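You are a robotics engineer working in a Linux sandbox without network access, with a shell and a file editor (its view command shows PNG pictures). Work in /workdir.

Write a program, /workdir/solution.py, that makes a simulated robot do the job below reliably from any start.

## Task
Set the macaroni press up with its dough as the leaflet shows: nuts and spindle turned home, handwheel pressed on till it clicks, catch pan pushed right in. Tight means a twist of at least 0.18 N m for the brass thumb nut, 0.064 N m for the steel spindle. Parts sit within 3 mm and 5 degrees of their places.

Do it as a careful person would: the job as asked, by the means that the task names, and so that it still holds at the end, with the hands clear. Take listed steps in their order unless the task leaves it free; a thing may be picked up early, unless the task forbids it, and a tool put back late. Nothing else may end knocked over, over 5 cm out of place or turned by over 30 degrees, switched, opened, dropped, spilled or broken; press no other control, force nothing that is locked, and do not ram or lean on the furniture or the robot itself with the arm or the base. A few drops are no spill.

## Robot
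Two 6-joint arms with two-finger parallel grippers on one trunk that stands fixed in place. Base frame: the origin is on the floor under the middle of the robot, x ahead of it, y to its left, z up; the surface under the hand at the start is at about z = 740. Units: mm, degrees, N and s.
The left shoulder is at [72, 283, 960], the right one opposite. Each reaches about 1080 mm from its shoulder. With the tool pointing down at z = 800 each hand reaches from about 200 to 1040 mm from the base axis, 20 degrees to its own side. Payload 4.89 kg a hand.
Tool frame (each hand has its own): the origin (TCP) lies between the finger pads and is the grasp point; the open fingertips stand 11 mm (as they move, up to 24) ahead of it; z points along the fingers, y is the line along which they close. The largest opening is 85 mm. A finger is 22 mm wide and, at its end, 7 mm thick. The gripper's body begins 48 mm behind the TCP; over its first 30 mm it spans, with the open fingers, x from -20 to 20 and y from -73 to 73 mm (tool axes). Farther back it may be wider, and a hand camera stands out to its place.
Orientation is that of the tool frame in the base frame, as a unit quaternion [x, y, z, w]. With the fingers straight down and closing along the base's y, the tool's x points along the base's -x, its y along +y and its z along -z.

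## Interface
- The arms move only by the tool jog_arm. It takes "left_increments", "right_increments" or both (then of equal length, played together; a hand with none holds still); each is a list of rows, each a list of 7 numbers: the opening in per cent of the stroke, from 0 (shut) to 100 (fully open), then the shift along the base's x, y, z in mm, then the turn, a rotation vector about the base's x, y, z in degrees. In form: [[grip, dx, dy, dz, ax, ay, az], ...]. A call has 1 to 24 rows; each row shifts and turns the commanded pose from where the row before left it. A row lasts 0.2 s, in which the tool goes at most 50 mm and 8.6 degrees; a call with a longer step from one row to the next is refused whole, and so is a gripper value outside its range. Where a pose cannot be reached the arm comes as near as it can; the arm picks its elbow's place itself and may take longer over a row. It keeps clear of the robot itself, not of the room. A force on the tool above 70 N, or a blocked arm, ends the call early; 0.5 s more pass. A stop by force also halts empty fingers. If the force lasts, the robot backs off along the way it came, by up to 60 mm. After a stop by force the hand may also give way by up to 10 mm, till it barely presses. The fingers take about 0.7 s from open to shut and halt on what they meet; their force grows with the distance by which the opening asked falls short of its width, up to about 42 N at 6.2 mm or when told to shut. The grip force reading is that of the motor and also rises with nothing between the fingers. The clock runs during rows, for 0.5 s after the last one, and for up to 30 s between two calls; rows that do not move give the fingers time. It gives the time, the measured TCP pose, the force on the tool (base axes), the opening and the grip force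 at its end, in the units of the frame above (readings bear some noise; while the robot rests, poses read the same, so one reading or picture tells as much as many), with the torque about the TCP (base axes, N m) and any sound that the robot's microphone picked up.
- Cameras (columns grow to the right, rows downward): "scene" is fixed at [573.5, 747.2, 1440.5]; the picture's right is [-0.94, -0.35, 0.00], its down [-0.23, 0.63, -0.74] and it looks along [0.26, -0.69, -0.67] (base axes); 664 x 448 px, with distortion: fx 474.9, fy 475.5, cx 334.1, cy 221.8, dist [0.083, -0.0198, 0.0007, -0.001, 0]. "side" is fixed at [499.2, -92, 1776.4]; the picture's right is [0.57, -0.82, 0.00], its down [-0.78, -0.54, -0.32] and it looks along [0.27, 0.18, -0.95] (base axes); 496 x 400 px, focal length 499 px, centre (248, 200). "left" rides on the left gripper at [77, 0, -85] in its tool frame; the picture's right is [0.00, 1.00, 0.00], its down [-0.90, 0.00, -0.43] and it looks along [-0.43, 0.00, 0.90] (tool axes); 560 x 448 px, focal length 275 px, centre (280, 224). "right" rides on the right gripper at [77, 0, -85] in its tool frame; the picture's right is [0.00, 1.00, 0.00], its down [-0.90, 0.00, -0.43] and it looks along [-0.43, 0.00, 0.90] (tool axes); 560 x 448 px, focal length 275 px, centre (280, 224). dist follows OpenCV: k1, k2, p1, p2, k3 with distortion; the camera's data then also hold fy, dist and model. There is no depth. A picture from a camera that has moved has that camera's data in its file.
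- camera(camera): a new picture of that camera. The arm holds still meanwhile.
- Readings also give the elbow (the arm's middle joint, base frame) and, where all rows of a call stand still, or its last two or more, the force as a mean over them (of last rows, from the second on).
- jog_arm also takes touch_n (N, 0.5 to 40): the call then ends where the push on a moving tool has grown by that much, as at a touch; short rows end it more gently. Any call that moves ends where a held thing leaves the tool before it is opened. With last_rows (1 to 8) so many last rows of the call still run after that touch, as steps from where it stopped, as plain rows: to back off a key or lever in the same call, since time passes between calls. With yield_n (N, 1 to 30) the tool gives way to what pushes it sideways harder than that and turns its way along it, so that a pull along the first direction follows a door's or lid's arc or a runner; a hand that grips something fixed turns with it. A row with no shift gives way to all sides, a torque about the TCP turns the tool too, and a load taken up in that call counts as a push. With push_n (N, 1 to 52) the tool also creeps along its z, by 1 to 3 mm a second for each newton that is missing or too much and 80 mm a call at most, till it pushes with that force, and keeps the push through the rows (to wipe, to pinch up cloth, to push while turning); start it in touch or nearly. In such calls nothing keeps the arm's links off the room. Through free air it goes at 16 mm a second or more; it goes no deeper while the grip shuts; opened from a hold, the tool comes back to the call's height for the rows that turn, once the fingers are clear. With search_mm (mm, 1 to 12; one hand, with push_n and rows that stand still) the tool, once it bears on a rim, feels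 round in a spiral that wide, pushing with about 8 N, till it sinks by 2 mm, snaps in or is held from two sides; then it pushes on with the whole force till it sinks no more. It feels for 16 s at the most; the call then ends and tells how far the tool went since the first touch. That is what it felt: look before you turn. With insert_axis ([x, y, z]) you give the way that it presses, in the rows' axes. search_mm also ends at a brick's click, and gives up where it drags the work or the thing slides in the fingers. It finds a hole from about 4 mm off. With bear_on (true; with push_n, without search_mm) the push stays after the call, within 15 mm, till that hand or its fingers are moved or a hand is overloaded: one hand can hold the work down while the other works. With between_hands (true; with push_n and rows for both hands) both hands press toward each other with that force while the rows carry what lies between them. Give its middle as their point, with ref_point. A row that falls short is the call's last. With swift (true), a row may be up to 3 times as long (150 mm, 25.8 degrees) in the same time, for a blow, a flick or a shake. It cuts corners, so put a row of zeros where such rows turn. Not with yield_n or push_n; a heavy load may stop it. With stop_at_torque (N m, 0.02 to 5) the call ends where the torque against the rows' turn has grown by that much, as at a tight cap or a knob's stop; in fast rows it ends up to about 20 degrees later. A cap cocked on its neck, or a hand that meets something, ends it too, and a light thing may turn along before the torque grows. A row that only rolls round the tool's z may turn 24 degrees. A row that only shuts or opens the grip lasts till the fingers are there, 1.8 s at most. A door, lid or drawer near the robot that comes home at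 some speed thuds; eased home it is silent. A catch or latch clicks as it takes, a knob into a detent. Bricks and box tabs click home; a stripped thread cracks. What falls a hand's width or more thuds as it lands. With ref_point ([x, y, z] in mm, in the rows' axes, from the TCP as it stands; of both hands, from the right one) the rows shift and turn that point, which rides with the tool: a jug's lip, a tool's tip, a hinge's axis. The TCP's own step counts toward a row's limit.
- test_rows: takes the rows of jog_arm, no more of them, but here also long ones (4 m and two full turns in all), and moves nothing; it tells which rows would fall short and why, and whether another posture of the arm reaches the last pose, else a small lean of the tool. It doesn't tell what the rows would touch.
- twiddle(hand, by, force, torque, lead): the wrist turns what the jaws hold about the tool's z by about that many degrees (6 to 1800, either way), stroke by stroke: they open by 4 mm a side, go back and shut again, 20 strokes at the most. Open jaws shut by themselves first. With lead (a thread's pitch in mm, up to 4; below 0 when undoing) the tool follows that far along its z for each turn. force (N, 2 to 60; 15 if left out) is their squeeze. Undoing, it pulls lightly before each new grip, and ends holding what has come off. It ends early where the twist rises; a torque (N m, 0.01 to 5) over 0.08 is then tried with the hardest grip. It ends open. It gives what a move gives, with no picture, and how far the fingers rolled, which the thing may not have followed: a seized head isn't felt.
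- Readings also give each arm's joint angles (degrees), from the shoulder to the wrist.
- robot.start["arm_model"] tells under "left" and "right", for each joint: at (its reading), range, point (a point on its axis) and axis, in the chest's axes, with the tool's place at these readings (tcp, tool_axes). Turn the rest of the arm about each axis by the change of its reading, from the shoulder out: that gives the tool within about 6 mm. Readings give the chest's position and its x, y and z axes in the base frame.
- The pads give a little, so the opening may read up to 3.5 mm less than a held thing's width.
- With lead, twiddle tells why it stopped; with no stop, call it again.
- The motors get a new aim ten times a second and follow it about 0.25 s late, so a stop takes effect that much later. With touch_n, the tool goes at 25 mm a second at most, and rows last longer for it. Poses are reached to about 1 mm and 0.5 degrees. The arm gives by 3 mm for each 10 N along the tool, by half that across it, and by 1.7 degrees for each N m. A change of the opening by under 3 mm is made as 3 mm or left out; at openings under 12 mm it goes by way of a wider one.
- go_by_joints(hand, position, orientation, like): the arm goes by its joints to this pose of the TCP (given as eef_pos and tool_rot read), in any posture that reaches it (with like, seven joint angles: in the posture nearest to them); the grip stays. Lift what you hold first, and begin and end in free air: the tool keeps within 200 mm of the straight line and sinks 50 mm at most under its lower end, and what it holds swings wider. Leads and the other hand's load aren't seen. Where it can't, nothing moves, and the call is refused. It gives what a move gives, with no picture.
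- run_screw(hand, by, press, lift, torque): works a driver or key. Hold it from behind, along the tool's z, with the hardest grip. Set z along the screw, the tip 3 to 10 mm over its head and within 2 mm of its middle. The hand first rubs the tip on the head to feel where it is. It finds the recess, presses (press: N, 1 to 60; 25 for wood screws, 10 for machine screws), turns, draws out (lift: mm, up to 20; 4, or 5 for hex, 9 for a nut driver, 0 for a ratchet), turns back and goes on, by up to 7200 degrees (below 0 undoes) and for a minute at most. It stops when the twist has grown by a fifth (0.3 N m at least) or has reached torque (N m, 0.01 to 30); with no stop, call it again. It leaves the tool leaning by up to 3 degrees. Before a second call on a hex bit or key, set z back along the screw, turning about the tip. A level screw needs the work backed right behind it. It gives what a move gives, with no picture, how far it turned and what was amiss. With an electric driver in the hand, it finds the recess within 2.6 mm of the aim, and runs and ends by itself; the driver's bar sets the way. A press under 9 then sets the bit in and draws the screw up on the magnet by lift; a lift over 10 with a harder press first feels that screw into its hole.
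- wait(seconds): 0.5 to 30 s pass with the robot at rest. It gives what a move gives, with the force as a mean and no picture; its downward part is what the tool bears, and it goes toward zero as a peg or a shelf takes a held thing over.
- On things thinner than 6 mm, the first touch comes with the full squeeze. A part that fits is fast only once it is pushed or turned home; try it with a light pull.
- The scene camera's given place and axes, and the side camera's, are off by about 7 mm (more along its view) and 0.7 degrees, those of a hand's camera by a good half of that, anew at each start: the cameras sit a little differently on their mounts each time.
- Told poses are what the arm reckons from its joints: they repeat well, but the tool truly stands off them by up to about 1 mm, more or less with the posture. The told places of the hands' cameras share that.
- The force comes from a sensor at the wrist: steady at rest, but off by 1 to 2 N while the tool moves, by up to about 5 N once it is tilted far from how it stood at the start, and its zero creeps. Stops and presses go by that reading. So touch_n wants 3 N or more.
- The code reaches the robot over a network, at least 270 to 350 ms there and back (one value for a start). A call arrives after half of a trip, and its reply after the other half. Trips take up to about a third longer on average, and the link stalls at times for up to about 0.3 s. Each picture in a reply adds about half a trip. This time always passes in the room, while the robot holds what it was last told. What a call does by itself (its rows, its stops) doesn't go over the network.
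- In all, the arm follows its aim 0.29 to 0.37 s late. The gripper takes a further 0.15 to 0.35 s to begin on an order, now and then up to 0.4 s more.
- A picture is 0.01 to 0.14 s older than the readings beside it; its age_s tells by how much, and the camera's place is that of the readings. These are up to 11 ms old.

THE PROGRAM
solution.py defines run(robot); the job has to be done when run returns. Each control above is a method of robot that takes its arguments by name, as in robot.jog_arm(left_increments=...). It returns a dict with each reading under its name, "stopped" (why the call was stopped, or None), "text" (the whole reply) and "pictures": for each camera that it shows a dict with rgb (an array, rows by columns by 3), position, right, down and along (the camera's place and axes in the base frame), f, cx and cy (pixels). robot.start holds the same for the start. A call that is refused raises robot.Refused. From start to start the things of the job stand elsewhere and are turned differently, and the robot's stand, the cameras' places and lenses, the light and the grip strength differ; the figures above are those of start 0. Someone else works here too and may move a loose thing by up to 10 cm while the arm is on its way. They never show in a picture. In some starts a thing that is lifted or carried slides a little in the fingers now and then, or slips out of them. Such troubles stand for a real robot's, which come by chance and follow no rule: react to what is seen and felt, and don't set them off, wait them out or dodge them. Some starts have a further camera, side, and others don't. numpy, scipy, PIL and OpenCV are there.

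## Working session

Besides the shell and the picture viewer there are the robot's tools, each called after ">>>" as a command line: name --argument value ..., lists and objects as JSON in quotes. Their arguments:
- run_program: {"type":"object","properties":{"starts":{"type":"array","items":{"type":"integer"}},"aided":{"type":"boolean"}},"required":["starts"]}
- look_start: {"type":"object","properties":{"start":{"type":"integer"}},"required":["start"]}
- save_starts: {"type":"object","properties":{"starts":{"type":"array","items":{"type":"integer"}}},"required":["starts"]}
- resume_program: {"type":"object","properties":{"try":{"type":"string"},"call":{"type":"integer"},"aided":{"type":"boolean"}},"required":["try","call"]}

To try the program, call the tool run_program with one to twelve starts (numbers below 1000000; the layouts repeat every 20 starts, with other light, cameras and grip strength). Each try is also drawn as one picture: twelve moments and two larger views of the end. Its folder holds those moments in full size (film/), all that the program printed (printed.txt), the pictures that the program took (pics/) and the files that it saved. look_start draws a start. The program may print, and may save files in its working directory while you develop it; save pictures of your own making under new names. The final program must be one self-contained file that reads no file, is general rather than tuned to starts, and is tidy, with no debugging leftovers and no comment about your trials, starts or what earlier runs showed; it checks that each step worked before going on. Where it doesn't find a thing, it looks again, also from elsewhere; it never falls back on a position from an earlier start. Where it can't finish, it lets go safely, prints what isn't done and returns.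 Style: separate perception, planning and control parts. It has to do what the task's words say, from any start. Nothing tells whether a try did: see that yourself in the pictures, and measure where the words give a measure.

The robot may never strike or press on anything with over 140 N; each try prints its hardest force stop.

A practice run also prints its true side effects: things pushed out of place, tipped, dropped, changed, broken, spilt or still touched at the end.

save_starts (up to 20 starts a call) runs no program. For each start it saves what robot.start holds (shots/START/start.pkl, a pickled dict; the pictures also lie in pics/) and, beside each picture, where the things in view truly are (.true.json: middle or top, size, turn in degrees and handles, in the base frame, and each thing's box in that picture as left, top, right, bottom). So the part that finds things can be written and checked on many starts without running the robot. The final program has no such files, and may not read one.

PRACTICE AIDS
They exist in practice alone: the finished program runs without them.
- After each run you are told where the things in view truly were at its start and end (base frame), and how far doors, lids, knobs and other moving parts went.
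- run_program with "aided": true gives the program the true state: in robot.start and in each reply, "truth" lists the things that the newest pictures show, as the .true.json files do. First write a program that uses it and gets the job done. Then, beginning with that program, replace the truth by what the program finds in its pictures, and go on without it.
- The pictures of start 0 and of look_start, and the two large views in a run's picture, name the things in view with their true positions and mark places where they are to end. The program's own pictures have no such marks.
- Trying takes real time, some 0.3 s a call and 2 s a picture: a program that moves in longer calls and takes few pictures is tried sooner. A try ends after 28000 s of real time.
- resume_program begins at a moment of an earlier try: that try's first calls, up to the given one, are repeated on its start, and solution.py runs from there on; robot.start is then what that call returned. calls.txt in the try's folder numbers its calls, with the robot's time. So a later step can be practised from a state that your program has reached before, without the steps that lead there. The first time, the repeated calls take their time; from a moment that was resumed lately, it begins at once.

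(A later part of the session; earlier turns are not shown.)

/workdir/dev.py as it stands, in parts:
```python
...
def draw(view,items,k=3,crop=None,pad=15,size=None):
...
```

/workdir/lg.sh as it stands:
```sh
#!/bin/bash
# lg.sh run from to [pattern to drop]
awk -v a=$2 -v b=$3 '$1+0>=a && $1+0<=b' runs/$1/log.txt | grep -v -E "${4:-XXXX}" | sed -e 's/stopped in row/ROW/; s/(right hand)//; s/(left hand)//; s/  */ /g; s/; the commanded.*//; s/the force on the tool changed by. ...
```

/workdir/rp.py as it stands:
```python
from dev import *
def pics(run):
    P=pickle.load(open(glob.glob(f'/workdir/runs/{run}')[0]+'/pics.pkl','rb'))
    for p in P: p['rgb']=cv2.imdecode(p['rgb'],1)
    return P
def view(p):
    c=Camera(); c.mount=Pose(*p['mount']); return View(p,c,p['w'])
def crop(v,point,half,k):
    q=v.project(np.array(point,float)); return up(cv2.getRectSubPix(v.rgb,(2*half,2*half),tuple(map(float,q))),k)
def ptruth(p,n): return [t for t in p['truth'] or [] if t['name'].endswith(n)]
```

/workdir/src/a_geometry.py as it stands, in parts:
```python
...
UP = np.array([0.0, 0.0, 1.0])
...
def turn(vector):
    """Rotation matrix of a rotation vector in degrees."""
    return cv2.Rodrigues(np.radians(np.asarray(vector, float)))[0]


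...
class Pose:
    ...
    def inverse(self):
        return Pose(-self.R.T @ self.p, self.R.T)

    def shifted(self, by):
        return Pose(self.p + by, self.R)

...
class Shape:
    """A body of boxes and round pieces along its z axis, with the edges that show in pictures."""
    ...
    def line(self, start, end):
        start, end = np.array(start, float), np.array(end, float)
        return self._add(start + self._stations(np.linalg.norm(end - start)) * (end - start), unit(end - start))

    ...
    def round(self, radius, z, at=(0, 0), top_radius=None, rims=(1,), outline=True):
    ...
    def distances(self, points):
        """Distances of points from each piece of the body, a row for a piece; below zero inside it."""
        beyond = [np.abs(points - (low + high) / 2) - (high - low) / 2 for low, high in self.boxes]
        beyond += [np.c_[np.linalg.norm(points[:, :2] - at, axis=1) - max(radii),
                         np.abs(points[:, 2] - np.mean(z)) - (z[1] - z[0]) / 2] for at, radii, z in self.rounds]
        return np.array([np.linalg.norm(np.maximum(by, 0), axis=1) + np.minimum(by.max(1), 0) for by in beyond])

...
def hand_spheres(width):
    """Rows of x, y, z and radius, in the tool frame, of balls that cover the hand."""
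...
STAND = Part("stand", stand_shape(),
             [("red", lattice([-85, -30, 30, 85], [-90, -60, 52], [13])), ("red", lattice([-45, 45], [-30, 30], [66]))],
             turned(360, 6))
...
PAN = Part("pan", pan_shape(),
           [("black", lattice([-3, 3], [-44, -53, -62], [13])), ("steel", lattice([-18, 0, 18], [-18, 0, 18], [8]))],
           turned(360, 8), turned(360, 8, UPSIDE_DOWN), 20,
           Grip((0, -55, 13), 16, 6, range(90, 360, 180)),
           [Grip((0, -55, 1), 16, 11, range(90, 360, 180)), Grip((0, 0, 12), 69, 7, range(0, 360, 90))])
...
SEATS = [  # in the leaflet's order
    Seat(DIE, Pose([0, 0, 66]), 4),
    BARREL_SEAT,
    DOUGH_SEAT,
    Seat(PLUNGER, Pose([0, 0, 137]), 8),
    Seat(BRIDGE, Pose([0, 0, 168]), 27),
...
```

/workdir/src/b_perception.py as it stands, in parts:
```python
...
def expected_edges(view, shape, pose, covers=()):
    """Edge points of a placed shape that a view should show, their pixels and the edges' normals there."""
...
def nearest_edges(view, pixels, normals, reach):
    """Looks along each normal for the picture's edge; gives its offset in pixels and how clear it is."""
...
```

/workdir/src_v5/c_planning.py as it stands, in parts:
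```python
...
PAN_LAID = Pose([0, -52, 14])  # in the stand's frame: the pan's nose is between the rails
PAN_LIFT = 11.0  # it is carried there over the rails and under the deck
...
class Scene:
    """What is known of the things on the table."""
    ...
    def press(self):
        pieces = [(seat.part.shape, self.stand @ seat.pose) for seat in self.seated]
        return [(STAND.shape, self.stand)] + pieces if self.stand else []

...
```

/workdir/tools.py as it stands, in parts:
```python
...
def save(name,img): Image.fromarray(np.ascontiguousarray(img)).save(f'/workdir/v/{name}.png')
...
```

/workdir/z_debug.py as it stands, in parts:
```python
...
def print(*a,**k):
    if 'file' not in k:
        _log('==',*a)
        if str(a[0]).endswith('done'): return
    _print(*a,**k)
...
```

View /workdir/runs/032_start218/film.png

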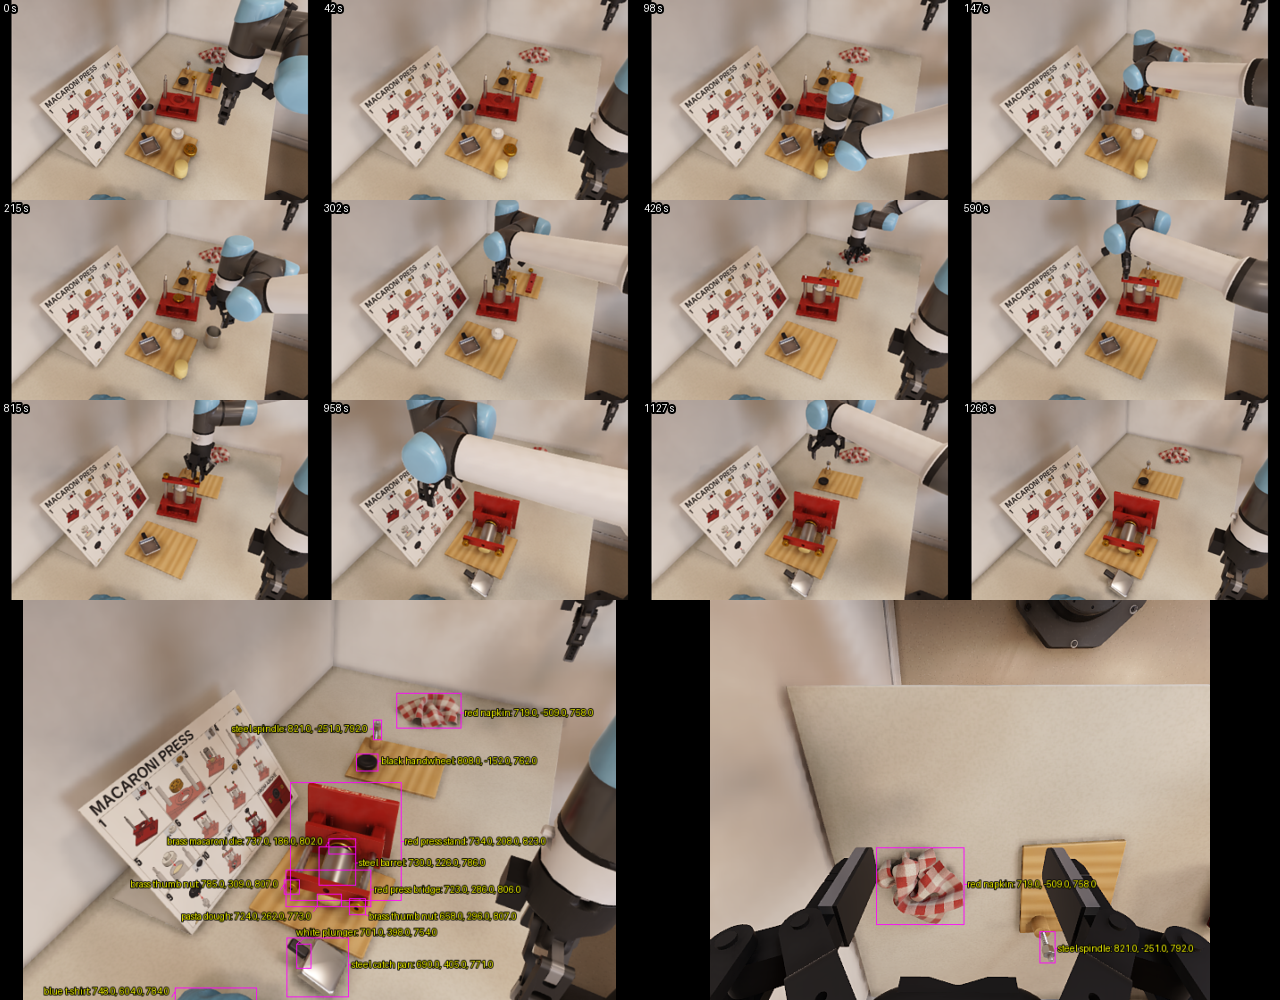

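```bash
cd /workdir
W=200 ./lg.sh 032_start218 850 872 ; grep -n "pan turn" runs/032_*/log.txt; cat > t62.py <<'E'
from rp import *
P=pics('032_start218')
i=[i for i,p in enumerate(P) if p['held'] and p['held'][0]=='pan'][0]; p=P[i]; v=view(p)
st=Pose(*p['stand']); print(st.p,st.yaw,[ (t['centre'],t['yaw']) for t in ptruth(p,'stand')])
hold=Pose(*p['held'][1:])
sc=Scene(); sc.stand=Pose([759.8,34,740],turn(UP*12)); sc.seated=SEATS[:7]
tool=sc.stand@PAN_LAID.shifted(UP*PAN_LIFT)@hold; print(tool.p,tool.tilt)
h=hand_spheres(16); c=tool(h[:,:3])
for k,(sh,at) in enumerate(sc.press()):
    d=sh.distances(at.inverse()(c)).min(0)-h[:,3]; j=d.argmin(); print(k,d[j].round(1),h[j])
ims=[draw(v,[(STAND.shape,sc.stand),(PAN.shape,v.tool@hold.inverse())],2)]
Q=pics('030_start180'); w=view(Q[79]); s2=Pose(*Q[79]['stand'])
for z in (50,52,54,56,58):
    L=Shape(2).line((-45,-40.1,z),(45,-40.1,z))
    for w in (view(Q[78]),view(Q[79])):
        _,px,n=expected_edges(w,L,s2); print(z,[np.median(a).round(2) for a in nearest_edges(w,px,n,3)],end=' ')
    print()
save('a',np.hstack([ims[0],cv2.resize(crop(w,s2([0,-40,40]),112,4),(896,896))]))
E
OMP_NUM_THREADS=1 python t62.py
```

```text
 852.4 jog r n22 p[ 430.2 -419.8 1039.6] roll-21 w85.1/85 ff0.0 F[ 1.6 0. -0.6] Mz0.0 
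 857.4 jog l n20 p[797.2 277.9 892.6] roll39 w85.1/85 ff0.1 F[-0.6 -0.3 0.1] Mz0.02 
 857.4 look #67 l [-0.2 -0.2 0.1]
 861.8 jog l n14 p[797.3 277.8 892.8] roll-40 w85.1/85 ff0.1 F[-0.1 0. -0.6] Mz0.01 
 861.8 look #68 l [-0.1 0.3 -0. ]
 861.8 recognise pan [67, 68] 0.83 ev280 t0 [781.6 290.4 759.3] [(795, 279, 759, 52, 0)]
 861.8 grasp 0.53 grip (0, -55, 13) lean 10 spare 20 [827.4 254.6 780.4] y-38 t170.0
 871.4 jog l n22 p[834.9 249.8 829.4] roll-147 w36.3/36 ff0.1 F[ 0.2 -0.6 -0.1] Mz0.0 
 871.4 look #69 l [-1.2 0.4 -0.2]
runs/032_start201/log.txt:49:  66.5  pan turn 7
runs/032_start203/log.txt:50:  67.5  pan turn 1
runs/032_start204/log.txt:48:  65.1  pan turn 9
runs/032_start207/log.txt:48:  66.7  pan turn 9
runs/032_start208/log.txt:50:  67.7  pan turn 1
runs/032_start210/log.txt:48:  68.8  pan turn 9
runs/032_start213/log.txt:48:  68.3  pan turn 9
runs/032_start217/log.txt:49:  69.8  pan turn 7
runs/032_start218/log.txt:49:  68.1  pan turn 7
runs/032_start219/log.txt:48:  66.1  pan turn 9
[762.4   33.84 739.95] 12.125285956196507 [([760.0, 19.0, 837.0], 8.0)]
[782.63 -73.39 796.61] 169.99999999999997
0 19.8 [ 0.   12.   20.47  4.2 ]
1 73.8 [ -2.   -17.   -22.53  13.  ]
2 38.7 [ -43.    0. -102.   20.]
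3 48.1 [ -43.    0. -102.   20.]
4 40.2 [ -43.    0. -102.   20.]
5 50.4 [ -43.    0. -102.   20.]
6 75.8 [ -43.    0. -102.   20.]
7 75.8 [ -43.    0. -102.   20.]
50 [np.float64(0.05), np.float32(0.29)] 50 [np.float64(-1.06), np.float32(0.69)] 
52 [np.float64(-2.49), np.float32(0.91)] 52 [np.float64(-2.88), np.float32(0.96)] 
54 [np.float64(-2.65), np.float32(0.95)] 54 [np.float64(-2.53), np.float32(0.97)] 
56 [np.float64(-2.1), np.float32(0.95)] 56 [np.float64(-2.02), np.float32(0.97)] 
58 [np.float64(-1.55), np.float32(0.95)] 58 [np.float64(-1.5), np.float32(0.97)] 
```

View /workdir/v/a.png

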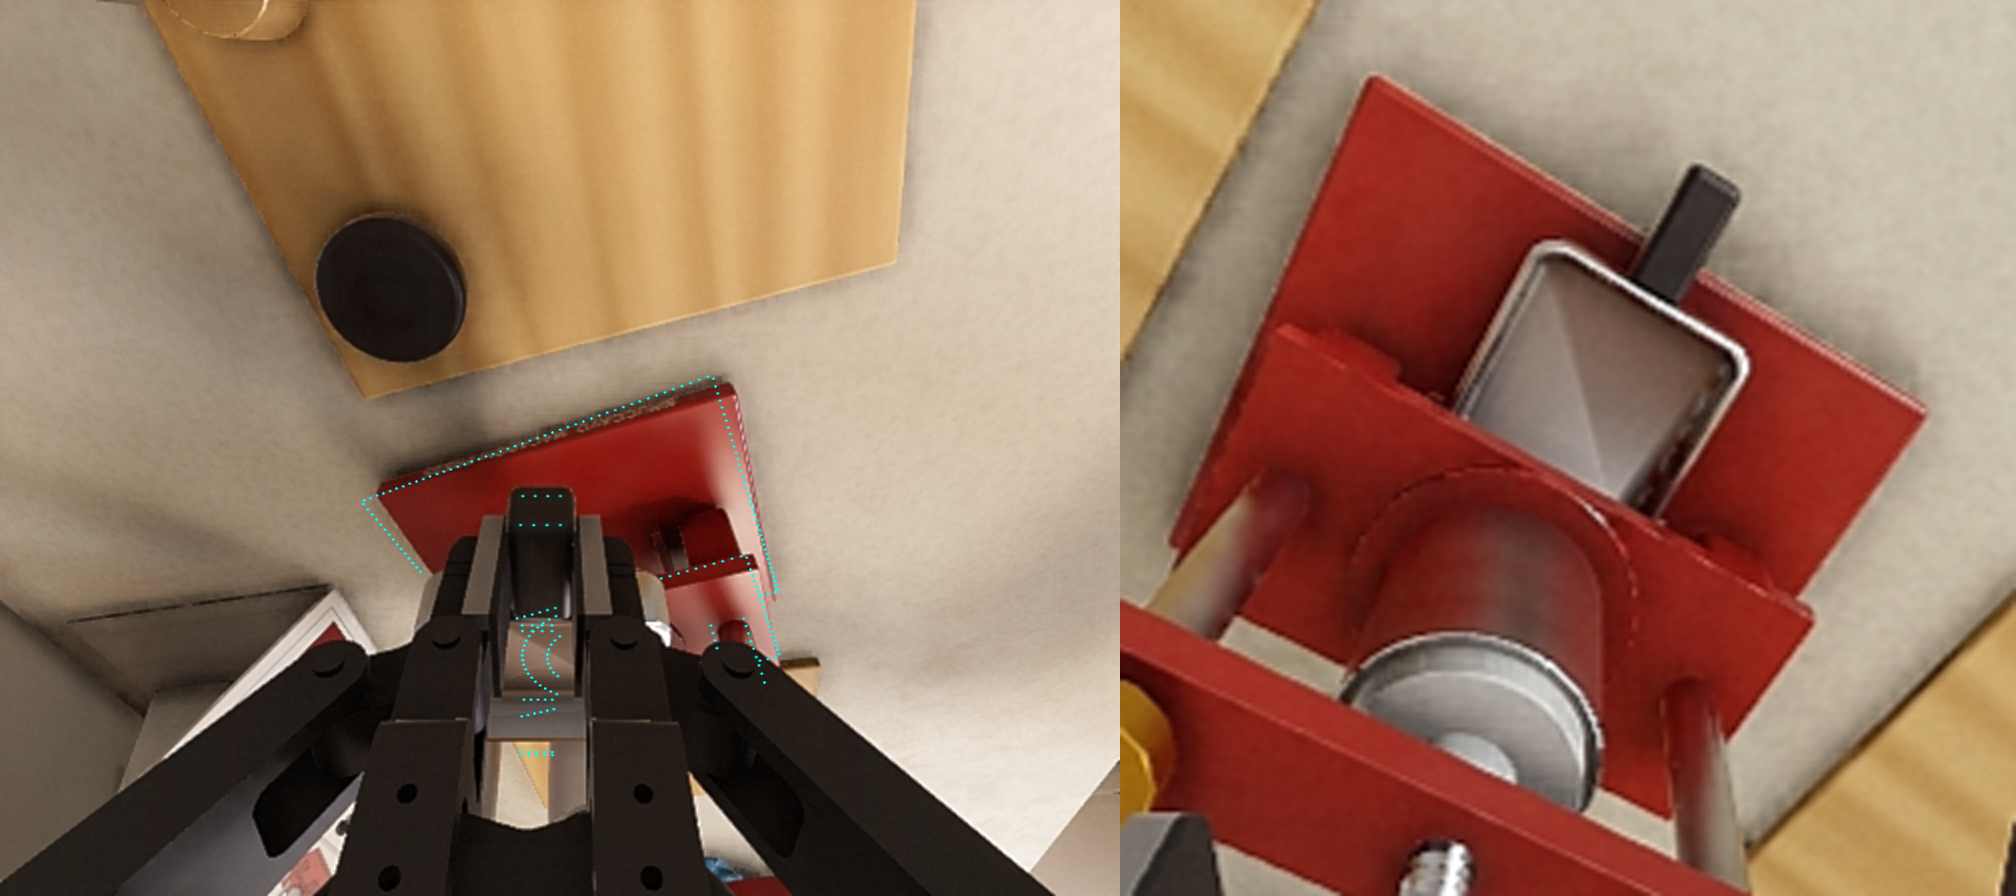

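```bash
cd /workdir; wc src/*; cat src/d_control.py
```

```text
  418  2587 18903 src/a_geometry.py
  415  2651 20664 src/b_perception.py
  398  2698 20497 src/c_planning.py
  686  3585 32350 src/d_control.py
 1917 11521 92414 total


# ======================================================================================
# Control
# ======================================================================================

OPEN = 85.0
PINCH = 43.8  # the opening at which the fingers hold the dough with some 2 N, well under what dents it
SEATED = 4.5  # a part that a picture shows no higher than this over its seat has gone in
CENTRED = 2.3  # dough that a picture shows no farther than this from the axis is left as it is
ATTEMPTS = 14


class Setback(Exception):
    """A step went wrong; another attempt may put it right."""


def steps_through(poses):
    return [np.r_[b.p - a.p, turn_between(a.R, b.R)] for a, b in zip(poses, poses[1:])]


def eased_steps(start, end, pace, roll=0.0):
    """Rows of a straight move that begins and ends at half its pace (mm a row)."""
    angle = abs(roll) + np.linalg.norm(turn_between(start.R, end.R @ turn(-UP * roll)))
    length = max(np.linalg.norm(end.p - start.p) / pace, angle / 8.3)
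    if length < 0.003:
        return []
    count = int(np.ceil(length))
    shares = np.r_[0, (np.arange(count) + 0.5) / count, 1] if length > 0.3 else [0, 1]
    return steps_through([between(start, end, roll, share) for share in shares])


def pause(rows):
    return [np.zeros(6)] * rows


class Arm:
    """The moves and readings of one arm."""

    def __init__(self, robot, side, scene):
        self.robot, self.side, self.scene = robot, side, scene
        self.outward = 1 if side == "left" else -1
        self.chain, self.camera = Chain(robot.start, side), Camera()
        self.opening, self.grasp, self.sounds = OPEN, None, ""
        self.offset = told_tool_pose(robot.start["pictures"][side]).p - robot.start[side + "_eef_pos"]
        self._take(robot.start)

    def _take(self, reply):
        self.reply = reply
        self.pose = Pose(self.read("eef_pos") + self.offset, Rotation.from_quat(self.read("tool_rot")).as_matrix())
        self.sounds += str(reply.get("heard") or "")

    def read(self, name):
        return np.array(self.reply[f"{self.side}_{name}"], float)

    @property
    def roll(self):
        return self.chain.sense * self.read("joint angles")[6]

    def look(self):
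        picture = self.robot.camera(camera=self.side)["pictures"][self.side]
        return View(picture, self.camera, self.read("gripper_width"))

    def jog(self, steps, **options):
        """Runs rows of shift and turn; tells why they were stopped, if they were."""
        for first in range(0, len(steps), 24):
            rows = [[100 * self.opening / OPEN, *map(float, step)] for step in steps[first:first + 24]]
            self._take(self.robot.jog_arm(**{self.side + "_increments": rows}, **options))
            if self.reply["stopped"]:
                return self.reply["stopped"]
        return None

    def move(self, steps):
        stopped = self.jog(steps)
        if stopped:
            raise Setback(stopped)

    def set_fingers(self, opening):
        self.opening = float(np.clip(opening, 0, OPEN))
        self.move(pause(1))

    def glide(self, pose, pace=20):
        self.move(eased_steps(self.pose, pose, pace) + pause(2))

    def travel(self, pose):
        """Goes up, across and down to a pose."""
        posture = self.chain.posture(pose)
        if posture is None:
            raise Setback("a pose is out of reach")
        roll = posture[0] - self.roll
        hand = self.grasp.load if self.grasp else hand_spheres(max(self.opening, self.read("gripper_width")))
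        rise, fall = plan_route(self.scene, self.chain, self.pose, pose, roll, hand)
        pace = 30 if self.grasp else 45
        self.move(eased_steps(self.pose, rise, pace) + eased_steps(rise, fall, pace, roll)
                  + eased_steps(fall, pose, 22) + pause(2))

    def creep(self, pose, pace=2.0, touch=5.0):
        """Goes toward a pose until something is touched; gives the way that is left."""
        start = self.pose
        angle = np.linalg.norm(turn_between(start.R, pose.R))
        count = int(max(np.linalg.norm(pose.p - start.p) / pace, angle / 2)) + 1
        if not self.jog(steps_through([between(start, pose, 0, i / count) for i in range(count + 1)]), touch_n=touch):
            self.jog(pause(2))
        return (pose.p - self.pose.p) @ unit(pose.p - start.p)

    def grip_force(self):
        """The middle one of three readings at rest."""
        forces = []
        for _ in range(3):
            self.jog(pause(1))
            forces.append(self.read("finger_force"))
        return np.median(forces)

    def loaded(self):
        """Whether anything is between the fingers, be they shut or only drawn up to the dough."""
        if self.opening:
            return self.read("finger_force") > 1 or self.grip_force() > 0.35
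        return self.read("gripper_width") > 5

    def holds(self, grip):
        return self.loaded() and (self.opening > 0 or abs(self.read("gripper_width") - grip.width) < 4.5)

    def park(self):
        self.opening = OPEN
        self.travel(Pose([430, self.outward * 420, 1040], pointing_down()))


class Screwing:
    """Turns a held nut or spindle home, stroke by stroke."""

    FIRST, LAST, UTMOST = -165.0, 135.0, 166.0  # the wrist's roll: a stroke's ends, and its limit in tightening

    def __init__(self, arm, seat):
        self.arm, self.thread, self.grip = arm, seat.thread, arm.grasp.grip
        self.home = arm.scene.stand(seat.pose.p)
        self.height = (arm.pose @ arm.grasp.hold.inverse()).p[2] - self.home[2]
        self.zero = 0.0

    @property
    def twist(self):
        return self.arm.read("moment")[2] - self.zero

    def _rows(self, angle, size, pitch):
        count = int(np.ceil(abs(angle) / size))
        return [np.r_[-UP * pitch * angle / count / 360, self.arm.pose.axis * angle / count]] * count if count else []

    def _turn(self, rows, **options):
        before = self.arm.roll
        stopped = self.arm.jog(rows, **options)
        self.height -= (self.arm.roll - before) / 360 * self.thread.pitch
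        if not self.arm.holds(self.grip):
            raise Setback("it left the fingers while it was turned")
        return stopped

    def catch(self):
        """The first stroke, about the thread's own axis and under a light push; the part has to sink with it."""
        arm, start, height = self.arm, self.arm.pose, self.height
        axis = (start @ arm.grasp.hold.inverse()).p
        poses = [Pose(axis, turn(-UP * angle)) @ start.shifted(-axis) for angle in np.arange(0, self.LAST - arm.roll, 8)]
        self._turn(steps_through(poses) + pause(1), push_n=5, stop_at_torque=2 * self.thread.torque)
        if start.p[2] - arm.pose.p[2] < 0.7 * (height - self.height) - 0.8:
            raise Setback("the thread does not catch")

    def regrip(self):
        arm, grip = self.arm, self.grip
        pose = Pose(self.home + UP * (max(self.height, 0) + grip.level), pointing_down(arm.pose.yaw + 180))
        back = (arm.roll - self.FIRST + 4) // grip.spins.step * grip.spins.step
        arm.set_fingers(grip.width + 14)
        count = int(np.ceil(back / 23))
        arm.move(eased_steps(arm.pose, pose, 10) + [np.r_[0, 0, 0, UP * back / max(count, 1)]] * count + pause(2))
        self.zero = arm.read("moment")[2]
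        arm.set_fingers(0)

    def stroke(self):
        """Turns on, briskly while home is still far; tells whether the twist has risen."""
        pitch, angle = self.thread.pitch, self.LAST - self.arm.roll
        brisk = np.clip((self.height - 1.2) / pitch * 360, 0, angle)
        return self._turn(self._rows(brisk, 20, pitch) + self._rows(angle - brisk, 6, pitch), stop_at_torque=self.thread.snug)

    def tighten(self):
        """Turns on in small steps until the twist that stays at rest is high enough."""
        for _ in range(24):
            if self.arm.roll > self.UTMOST:
                break
            self._turn(self._rows(self.thread.step, self.thread.step, self.thread.pitch) + pause(2))
            if self.twist >= self.thread.torque:
                return True
        return False

    def drive(self):
        for _ in range(int(max(self.height, 0) / self.thread.pitch * 1.2) + 6):
            self.regrip()
            if self.stroke() and self.tighten():
                if abs(self.height) > 3.5:
                    raise Setback("it is tight, but not at the end of its thread")
                return
        raise Setback("it does not get tight")


class Job:
    def __init__(self, robot):
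        self.robot, self.scene = robot, Scene()
        self.left, self.right = self.arms = [Arm(robot, side, self.scene) for side in ("left", "right")]
        self.busy = self.left  # the arm that is over the table
        self.fitters = {}  # for each seat whose part has been taken, the arm that puts it in

    def use(self, arm):
        if self.busy is not arm:
            self.busy.park()
        self.busy = arm
        return arm

    def view_from(self, arm, position, yaw=0.0, lean=0.0):
        if not arm.grasp:
            arm.opening = OPEN
        hand = arm.grasp.load if arm.grasp else hand_spheres(OPEN + 10)
        arm.travel(plan_look(self.scene, arm.chain, position, yaw, lean, hand))
        return arm.look()

    # ---- finding things

    def stand_in(self, view):
        found = search([view], STAND, lattice(np.arange(400, 950, 6), np.arange(-350, 350, 6), [TABLE]))
        return found[0].pose if found and found[0].score > 0.4 else None

    def find_stand(self, arm):
        for x, y in ((700, 0), (600, 120), (780, -120), (520, -120), (800, 150)):
            self.scene.stand = self.stand_in(self.view_from(arm, [x, y * arm.outward, 1045])) or self.scene.stand
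            if self.scene.stand:
                return
        raise Setback("the stand is not to be seen")

    def calibrate(self, arm):
        views = []
        for yaw, lean, ahead, z in ((-60, 0, 30, 1000), (0, -12, 70, 1030), (60, 0, 30, 1000)):
            position = self.scene.stand.p * [1, 1, 0] + turn(UP * yaw * arm.outward) @ [ahead, 0, z]
            views.append(self.view_from(arm, position, yaw * arm.outward, lean))
        arm.camera.mount = NOMINAL_MOUNT
        self.scene.stand, support = calibrate(arm.camera, views, self.stand_in(views[1]) or self.scene.stand)
        if support < 0.5:
            self.scene.stand = None
            raise Setback("the stand does not look as it should")

    def follow_stand(self, arm, view):
        """Brings the stand's pose up to date."""
        covers = self.scene.press()[1:]
        if arm.grasp:
            covers.append((arm.grasp.part.shape, view.tool @ arm.grasp.hold.inverse()))
        guess = Pose([*self.scene.stand.p[:2], TABLE], turn(UP * self.scene.stand.yaw))
        pose, support = fit([view], STAND.shape, guess, six([2, 2, 0.5], [0.02, 0.02, 1]), (5, 3, 2, 1.5, 1.5), covers)
        if support < 0.35:
            self.scene.stand = self.stand_in(view) or self.scene.stand
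            raise Setback("the stand is not where it was")
        self.scene.stand = pose

    def survey(self, arm, parts, wide=False):
        """Looks over an arm's side of the table for parts."""
        scene = self.scene
        x, y = scene.stand.p[:2]
        spots = [(-50, 330, 1045), (110, 300, 1045), (30, 170, 1045)]
        spots += [(150, 90, 1000), (-110, 60, 1000), (-130, 280, 960), (60, 430, 960)] * wide
        views = [self.view_from(arm, [min(x + ahead, 850), y + aside * arm.outward, z]) for ahead, aside, z in spots]
        scene.views = [view for view in scene.views if view.camera is not arm.camera] + views
        if not scene.leaflet:
            found = search(views, LEAFLET, lattice(np.arange(x + 90, 1100, 5), np.arange(-300, 400, 5), [TABLE]))
            scene.leaflet = found[0].pose if found and found[0].score > SEEN else None
        cells = scene.cells(np.arange(330, FARTHEST, 3), y + arm.outward * np.arange(-60 * wide, 560 + 80 * wide, 3))
        for part in parts:
            earlier = [seen for seen in scene.loose if seen.part is part and (seen.middle[1] - y) * arm.outward > 0]
            missing = sum(seat.part is part for seat in self.undone())
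            found = search(views, part, cells, [*part.rests, *part.fallen * wide], 30, earlier)
            found = sorted(map(scene.doubted, filter(scene.admits, found)), key=lambda seen: -seen.score)[:missing]
            if len(found) == missing:
                scene.forget(*(seen for seen in earlier if seen.score < SURE or found[-1].score > SURE))
            for seen in found:
                if all(other.part is part or seen.score > other.score or np.linalg.norm(other.middle - seen.middle) > 22
                       for other in scene.loose):
                    scene.note(seen)

    def known(self, part):
        return best_of(seen for seen in self.scene.loose if seen.part is part)

    def fitter(self, seat):
        """The arm that puts a part in: that of the part's side, unless only the other reaches the seat."""
        seen = self.known(seat.part)
        arms = sorted(self.arms, key=lambda arm: arm.outward * (self.scene.stand.p[1] - seen.middle[1]))
        hover = self.scene.stand(seat.pose.p) + UP * (seat.rest + seat.hover + seat.part.grip.level + 6)
        return next((arm for arm in arms if arm.chain.reaches(hover)), arms[0])

    def fetcher(self, seen, fitter):
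        """The fitter if it reaches a part well, else the arm whose shoulder is nearer."""
        if fitter.chain.reaches(np.r_[seen.middle[:2], 900]):
            return fitter
        return min(self.arms, key=lambda arm: np.linalg.norm(arm.chain.points[0] - seen.middle))

    def locate(self, part):
        """A sighting of a part; where there is none, each side of the table is looked over again."""
        for arm in sorted(self.arms, key=lambda arm: arm is not self.busy):
            if not self.known(part) or self.known(part).score < SEEN:
                self.survey(self.use(arm), [part], wide=True)
        if not self.known(part):
            raise Setback("it is not to be seen")
        return self.known(part)

    def views_round(self, arm, aim, yaw, back=0):
        """Two views of a place, with the tool turned to either side and drawn back toward its camera."""
        return [self.view_from(arm, aim - turn(UP * yaw)[:, 0] * back, yaw)
                for yaw in sorted((-yaw, yaw), key=lambda yaw: abs(yaw + arm.roll))]

    def look_closely(self, arm, seen):
        """Two views from near by, four where there is doubt, and the sighting that they bear out."""
        scene, part = self.scene, seen.part
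        for _ in range(3):
            aim = np.r_[seen.pose([0, -20 * (part is PAN), part.height / 2])[:2], 865 + max(part.height, 55) / 2]
            views = self.views_round(arm, aim, 40)
            scene.forget(seen)
< truncated lines 323-375 >
...ack("there is no room to take it")
        scene.misses.append(grasp.tool)
        arm.opening = grasp.opening
        arm.travel(grasp.tool.shifted(-grasp.tool.axis * STANDOFF))
        views.append(arm.look())
        if fit(views[-1:], part.shape, seen.pose, six(1.5, 2), (4, 3, 2, 1.5))[1] < 0.35:
            raise Setback("it was moved")
        grasp.tool = grasp.tool.shifted(refine(views, part, seen.pose, six([1, 1, 0.3], 0.1), (3, 2, 1.5)).middle - seen.middle)
        if arm.creep(grasp.tool, 4) > 3.5:
            raise Setback("the fingers met something")
        grasp.hold = grasp.hold @ Pose(grasp.tool.inverse()(arm.pose.p) * [1, 0, 1])
        self.grip(arm, grasp)
        scene.forget(seen)
        scene.misses.clear()
        arm.glide(arm.pose.shifted(UP * (45 if part is SPINDLE else 25)), 10)
        if not arm.holds(grasp.grip):
            raise Setback("it slipped out")
        return by_handle if part is PAN else not grasp.lean and seen.pose.tilt < 8

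    def grip(self, arm, grasp):
        if grasp.part is DOUGH:
            self.pinch(arm)
        else:
            arm.set_fingers(0)
        if not arm.holds(grasp.grip):
            raise Setback("the fingers missed it")
        arm.grasp = grasp

    def pinch(self, arm):
        """Draws the fingers up to the dough. Where it gives way too easily, it is later taken across that line."""
        arm.opening = PINCH - 1.5 * self.scene.dented(arm.pose)
        arm.jog(pause(1))
        if 0.35 < arm.grip_force() < 1.3:
            self.scene.dents.append(arm.pose.R[:, 1])
            raise Setback("it gives way in the fingers")

    def check_hold(self, arm, view):
        grasp = arm.grasp
        expected = grasp.hold.inverse()
        squeeze = (arm.read("gripper_width") + 2.2) / 48 if grasp.part is DOUGH else 1
        pose, support = held_pose(view, grasp.part, expected, expected(grasp.grip.middle), squeeze)
        if not arm.holds(grasp.grip):
            raise Setback("it slipped out")
        if support > 0.4:
            grasp.hold = pose.inverse()

    def let_go(self, arm, width, rise=45):
        arm.grasp = None
        arm.set_fingers(width + 14)
        arm.glide(arm.pose.shifted(-arm.pose.axis * rise), 12)

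    def put_down(self, arm, next_arm):
        """Sets the held part down on a free spot, as nearly upright as it can."""
        grasp, part = arm.grasp, arm.grasp.part
        in_holder = part is SPINDLE and not grasp.lays
        if in_holder:
            self.find_holder(arm)
        cost, spot = plan_put_down(self.scene, arm.chain, grasp, next_arm.chain)
        if cost > 12:
            raise Setback("there is no room to put it down")
        above = spot.shifted(UP * (46 if in_holder else 30))
        arm.travel(above @ grasp.hold)
        self.check_hold(arm, arm.look())
        arm.glide(above.shifted(-UP * 6) @ grasp.hold, 10)
        goal = spot.shifted(-UP * (1 if part is DOUGH else 3)) @ grasp.hold
        if arm.creep(goal, touch=3) > 22 and in_holder:
            arm.jog(pause(3), push_n=8, search_mm=10, insert_axis=[0, 0, -1])
            if arm.creep(Pose([*arm.pose.p[:2], goal.p[2]], arm.pose.R)) > 22:
                raise Setback("it does not go into its holder")
        self.scene.note(Sighting(part, spot, GUESSED))
        if part is DOUGH:
            self.scene.dents.clear()
        self.let_go(arm, grasp.grip.width + 6 if spot.tilt < 1 or grasp.lays else OPEN)

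    def free_hand(self, in_place):
        """Puts down what is still held (in place, or if it is stuck: on what is under it), opens and rises."""
        arm = self.busy
        arm.jog(pause(2))
        if arm.grasp and arm.loaded():
            if not in_place and arm.creep(arm.pose.shifted(UP * min(40, HIGHEST - arm.pose.p[2])), 4, 12) < 10:
                self.put_down(arm, arm)
                return
            arm.creep(Pose([*arm.pose.p[:2], TABLE], arm.pose.R), 4, 3)
        if arm.grasp:
            self.scene.note(Sighting(arm.grasp.part, Pose([*arm.pose.p[:2], BOARD]), GUESSED))
        arm.grasp = None
        if arm.pose.p[2] < HIGHEST - 30:
            arm.set_fingers(max(arm.opening, arm.read("gripper_width") + 12))
            arm.creep(arm.pose.shifted(-arm.pose.axis * 30), 4, 12)

    # ---- putting the press together

    def bring(self, arm, seat):
        """Carries the held part to just over its seat and lines it up; gives where it is to be lowered to."""
        scene, grasp = self.scene, arm.grasp
        place = plan_seating(scene, arm.chain, grasp, seat)[1]
        if place is None:
            raise Setback("its place is out of reach")
        for height in sorted({max(seat.hover, OVER_POSTS - place.p[2]), seat.hover}, reverse=True):
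            over = arm.chain.within_reach(scene.stand @ place.shifted(UP * height) @ grasp.hold)
            if np.linalg.norm((arm.pose.p - over.p)[:2]) < 60 and np.linalg.norm(turn_between(arm.pose.R, over.R)) < 20:
                arm.glide(over, 15)
            else:
                arm.travel(over)
            view = arm.look()
            self.check_hold(arm, view)
            self.follow_stand(arm, view)
        arm.glide(scene.stand @ place.shifted(UP * (seat.hover - 2)) @ grasp.hold, 10)
        return scene.stand @ place @ grasp.hold

    def lower(self, arm, seat, tool):
        """Lowers the held part until it bears, feeling round if it stands on a rim; tells whether it went in."""
        if seat.part is DOUGH:
            arm.creep(tool, touch=3)
        else:
            arm.creep(tool.shifted(-UP * (3 if seat.thread else 1)))
            if arm.pose.p[2] - tool.p[2] > seat.leeway:
                arm.jog(pause(3), push_n=10, search_mm=4, insert_axis=[0, 0, -1])
        if not arm.holds(arm.grasp.grip):
            raise Setback("it slipped out")
        return arm.pose.p[2] - tool.p[2] < seat.leeway

    def take_in_place(self, arm, seat, height):
        """Takes hold of a part that stands in line over its seat; gives where it is to be lowered to."""
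        scene = self.scene
        grasp = next(grasps(Sighting(seat.part, scene.stand @ seat.pose, GUESSED), seat.part.grip, [0]))[1]
        place = plan_seating(scene, arm.chain, grasp, seat)[1]
        if place is None:
            raise Setback("its place is out of reach")
        tool = scene.stand @ place @ grasp.hold
        arm.opening = grasp.opening
        arm.travel(tool.shifted(UP * (height - seat.rest + 25)))
        if arm.creep(tool.shifted(UP * (height - seat.rest))) > 3.5:
            raise Setback("the fingers met something")
        self.grip(arm, grasp)
        return tool

    def fasten(self, arm, seat, caught):
        """Screws or presses the lowered part home, if it is one that needs it, and lets go of it."""
        width = arm.grasp.grip.width
        if seat.thread:
            screwing = Screwing(arm, seat)
            if not caught:
                screwing.catch()
            arm.grasp = None
            screwing.drive()
        if seat.part is HANDWHEEL:
            for force in (18, 27, 36, 45):
                if "snap" not in arm.sounds:
                    arm.jog(pause(6), push_n=force)
            arm.jog(pause(6), push_n=2, yield_n=3)
            if "snap" not in arm.sounds:
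                raise Setback("it does not click")
        self.let_go(arm, width, 25)

    def view_of(self, seat, yaw=None):
        """A picture from just over a seat; without a yaw, the tool stays turned as it is."""
        arm = self.use(self.fitters[seat])
        view = self.view_from(arm, self.scene.stand(seat.pose.p) + UP * (seat.part.height + 45),
                              wrap(arm.pose.yaw + 180) if yaw is None else yaw)
        self.follow_stand(arm, view)
        return view

    def height_over(self, seat):
        """Looks, from up to three sides, how high a part stands over its seat; infinite if it is not there."""
        height = np.inf
        for yaw in (None, -35, 35):
            if height > SEATED:
                view = self.view_of(seat, yaw)
                height = min(height, height_over_seat(view, seat, self.scene.stand, self.scene.press()))
        return height

    def put_in(self, seat):
        """Puts a part in, going on from where an earlier attempt has left it."""
        height = self.height_over(seat) if seat in self.fitters else np.inf
        if height == np.inf:
            arm = self.fetch(seat)
            if not any(self.lower(arm, seat, self.bring(arm, seat)) for _ in range(3)):
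                raise Setback("it does not go in")
            self.fasten(arm, seat, caught=False)
        elif height > SEATED or seat.fast:
            arm = self.fitters[seat]
            tool = self.take_in_place(arm, seat, height)
            if height > seat.rest + seat.leeway and not self.lower(arm, seat, tool):
                raise Setback("it does not go in")
            self.fasten(arm, seat, caught=height < seat.rest - 2)
        if not seat.fast and self.height_over(seat) > SEATED:
            self.scene.note(Sighting(seat.part, self.scene.stand @ seat.pose, GUESSED))
            raise Setback("it does not sit in its place")
        self.scene.settle(seat)

    def centre_dough(self):
        """Brings dough that has settled against the barrel's wall nearer to the axis, by the play of barrel and die."""
        arm = self.fitters[DOUGH_SEAT]
        for _ in range(3):
            view = self.view_of(DOUGH_SEAT)
            offset = dough_offset(view, self.scene.stand @ DOUGH_SEAT.pose)
            if np.linalg.norm(offset) < CENTRED:
                break
            self.take_in_place(arm, BARREL_SEAT, 0)
            arm.grasp = None
            arm.creep(arm.pose.shifted(-3 * unit(offset)), 0.5, 12)
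            self.let_go(arm, BARREL.grip.width, 25)

    def pan_pose(self):
        """Looks where the pan lies between the rails, in the stand's frame; None if it does not."""
        scene, arm = self.scene, self.use(self.fitters[PAN_HOME])
        inward = scene.stand.R[:, 1]
        yaw = np.degrees(np.arctan2(inward[1], inward[0]))
        views = [self.view_from(arm, scene.stand.p - inward * 60 + UP * 260, wrap(yaw + side)) for side in (-30, 30)]
        self.follow_stand(arm, views[-1])
        pose = pan_between_rails(views, scene.stand, scene.press())
        if pose:
            scene.loose = [seen for seen in scene.loose if seen.part is not PAN]
        return pose

    def lay_pan(self):
        """Leads the pan's nose under the deck and sets it down between the rails, unless it is there; gives its pose."""
        laid = self.pan_pose() if PAN_HOME in self.fitters else None
        if laid:
            return laid
        scene, arm = self.scene, self.fetch(PAN_HOME)
        grasp = arm.grasp
        entry = plan_pan_entry(scene, arm.chain, grasp)[1]
        if entry is None:
            raise Setback("its place is out of reach")
        arm.travel(arm.chain.within_reach(scene.stand @ entry.shifted(UP * (PAN_HOVER + 40)) @ grasp.hold))
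        view = arm.look()
        self.check_hold(arm, view)
        self.follow_stand(arm, view)
        arm.glide(scene.stand @ entry.shifted(UP * PAN_HOVER) @ grasp.hold, 10)
        for pose in (entry, PAN_LAID.shifted(UP * PAN_LIFT)):
            if arm.creep(scene.stand @ pose @ grasp.hold, 3) > 4:
                raise Setback("it meets the press")
        arm.creep(scene.stand @ PAN_LAID.shifted(-UP * 2) @ grasp.hold, 1.5, 4)
        arm.grasp = None
        arm.set_fingers(grasp.opening)
        arm.glide(arm.pose.shifted(UP * 40), 10)
        laid = self.pan_pose()
        if not laid:
            scene.note(Sighting(PAN, scene.stand @ PAN_LAID, GUESSED))
            raise Setback("it does not lie between the rails")
        return laid

    def push_pan(self):
        scene = self.scene
        way = 10 - self.lay_pan().p[1]
        plans = [(*plan_pan_push(scene, arm.chain, way), arm) for arm in self.arms]
        cost, home, arm = min(plans, key=lambda plan: plan[0] + 0.1 * (plan[2] is not self.busy))
        if cost > 12:
            raise Setback("there is no room to push it")
        inward = scene.stand.R[:, 1]
        self.fitters[PAN_HOME] = self.use(arm)
        arm.set_fingers(0)
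        arm.travel(home.shifted(UP * 35 - inward * way))
        if arm.creep(home.shifted(-inward * way), 3) > 3:
            raise Setback("the fingers met something")
        if arm.creep(home.shifted(inward * 5), 2, 6) > 7.5:
            arm.creep(home.shifted(inward * 5), 1, 12)
        arm.glide(arm.pose.shifted(-inward * 15), 8)
        arm.glide(arm.pose.shifted(UP * 50), 12)
        pose = self.pan_pose()
        if not pose or pose.p[1] < -1.5:
            raise Setback("it is not right in")
        scene.settle(PAN_HOME)

    # ---- the whole job

    def get_to_know(self, arm, parts):
        self.use(arm)
        if not self.scene.stand:
            self.find_stand(arm)
        self.calibrate(arm)
        self.survey(arm, parts)

    def tried(self, name, step, *arguments):
        """Tells whether a step went through; prints the trouble if it did not."""
        try:
            step(*arguments)
        except (Setback, self.robot.Refused) as trouble:
            print(f"{name}: {trouble}")
            return False
        return True

    def attempt(self, name, step, *arguments):
        """Repeats a step until it goes through, each time with an empty hand and now and then a fresh look round."""
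        for count in range(1, ATTEMPTS + 1):
            if self.tried(name, step, *arguments):
                print(f"{name}: done")
                return
            if not any(self.tried(name, self.free_hand, in_place) for in_place in (False, False, True)):
                break
            if count % 2 == 0 and self.scene.stand:
                self.tried(name, self.survey, self.busy, list(dict.fromkeys(seat.part for seat in self.undone())))
        raise Setback(f"{name}: given up")

    def undone(self):
        return [seat for seat in [*SEATS, PAN_HOME] if seat not in self.scene.seated]

    def assemble(self):
        self.attempt("right side", self.get_to_know, self.right, [BRIDGE, NUT, SPINDLE, HANDWHEEL])
        self.attempt("left side", self.get_to_know, self.left, [DIE, BARREL, DOUGH, PLUNGER, PAN])
        self.attempt("pan found", self.locate, PAN)
        pan_turn = plan_pan_turn(self.scene, self.fitter(PAN_HOME).chain, self.known(PAN))
        for count, seat in enumerate(SEATS):
            if count == pan_turn:
                self.attempt("pan laid ready", self.lay_pan)
            self.attempt(seat.part.name, self.put_in, seat)
            if seat is DOUGH_SEAT:
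                self.attempt("dough centred", self.centre_dough)
        self.attempt("pan", self.push_pan)


def run(robot):
    job = Job(robot)
    if not job.tried("press", job.assemble):
        print("Not in place:", ", ".join(seat.part.name for seat in job.undone()))
    job.tried("hands clear", job.busy.park)
```

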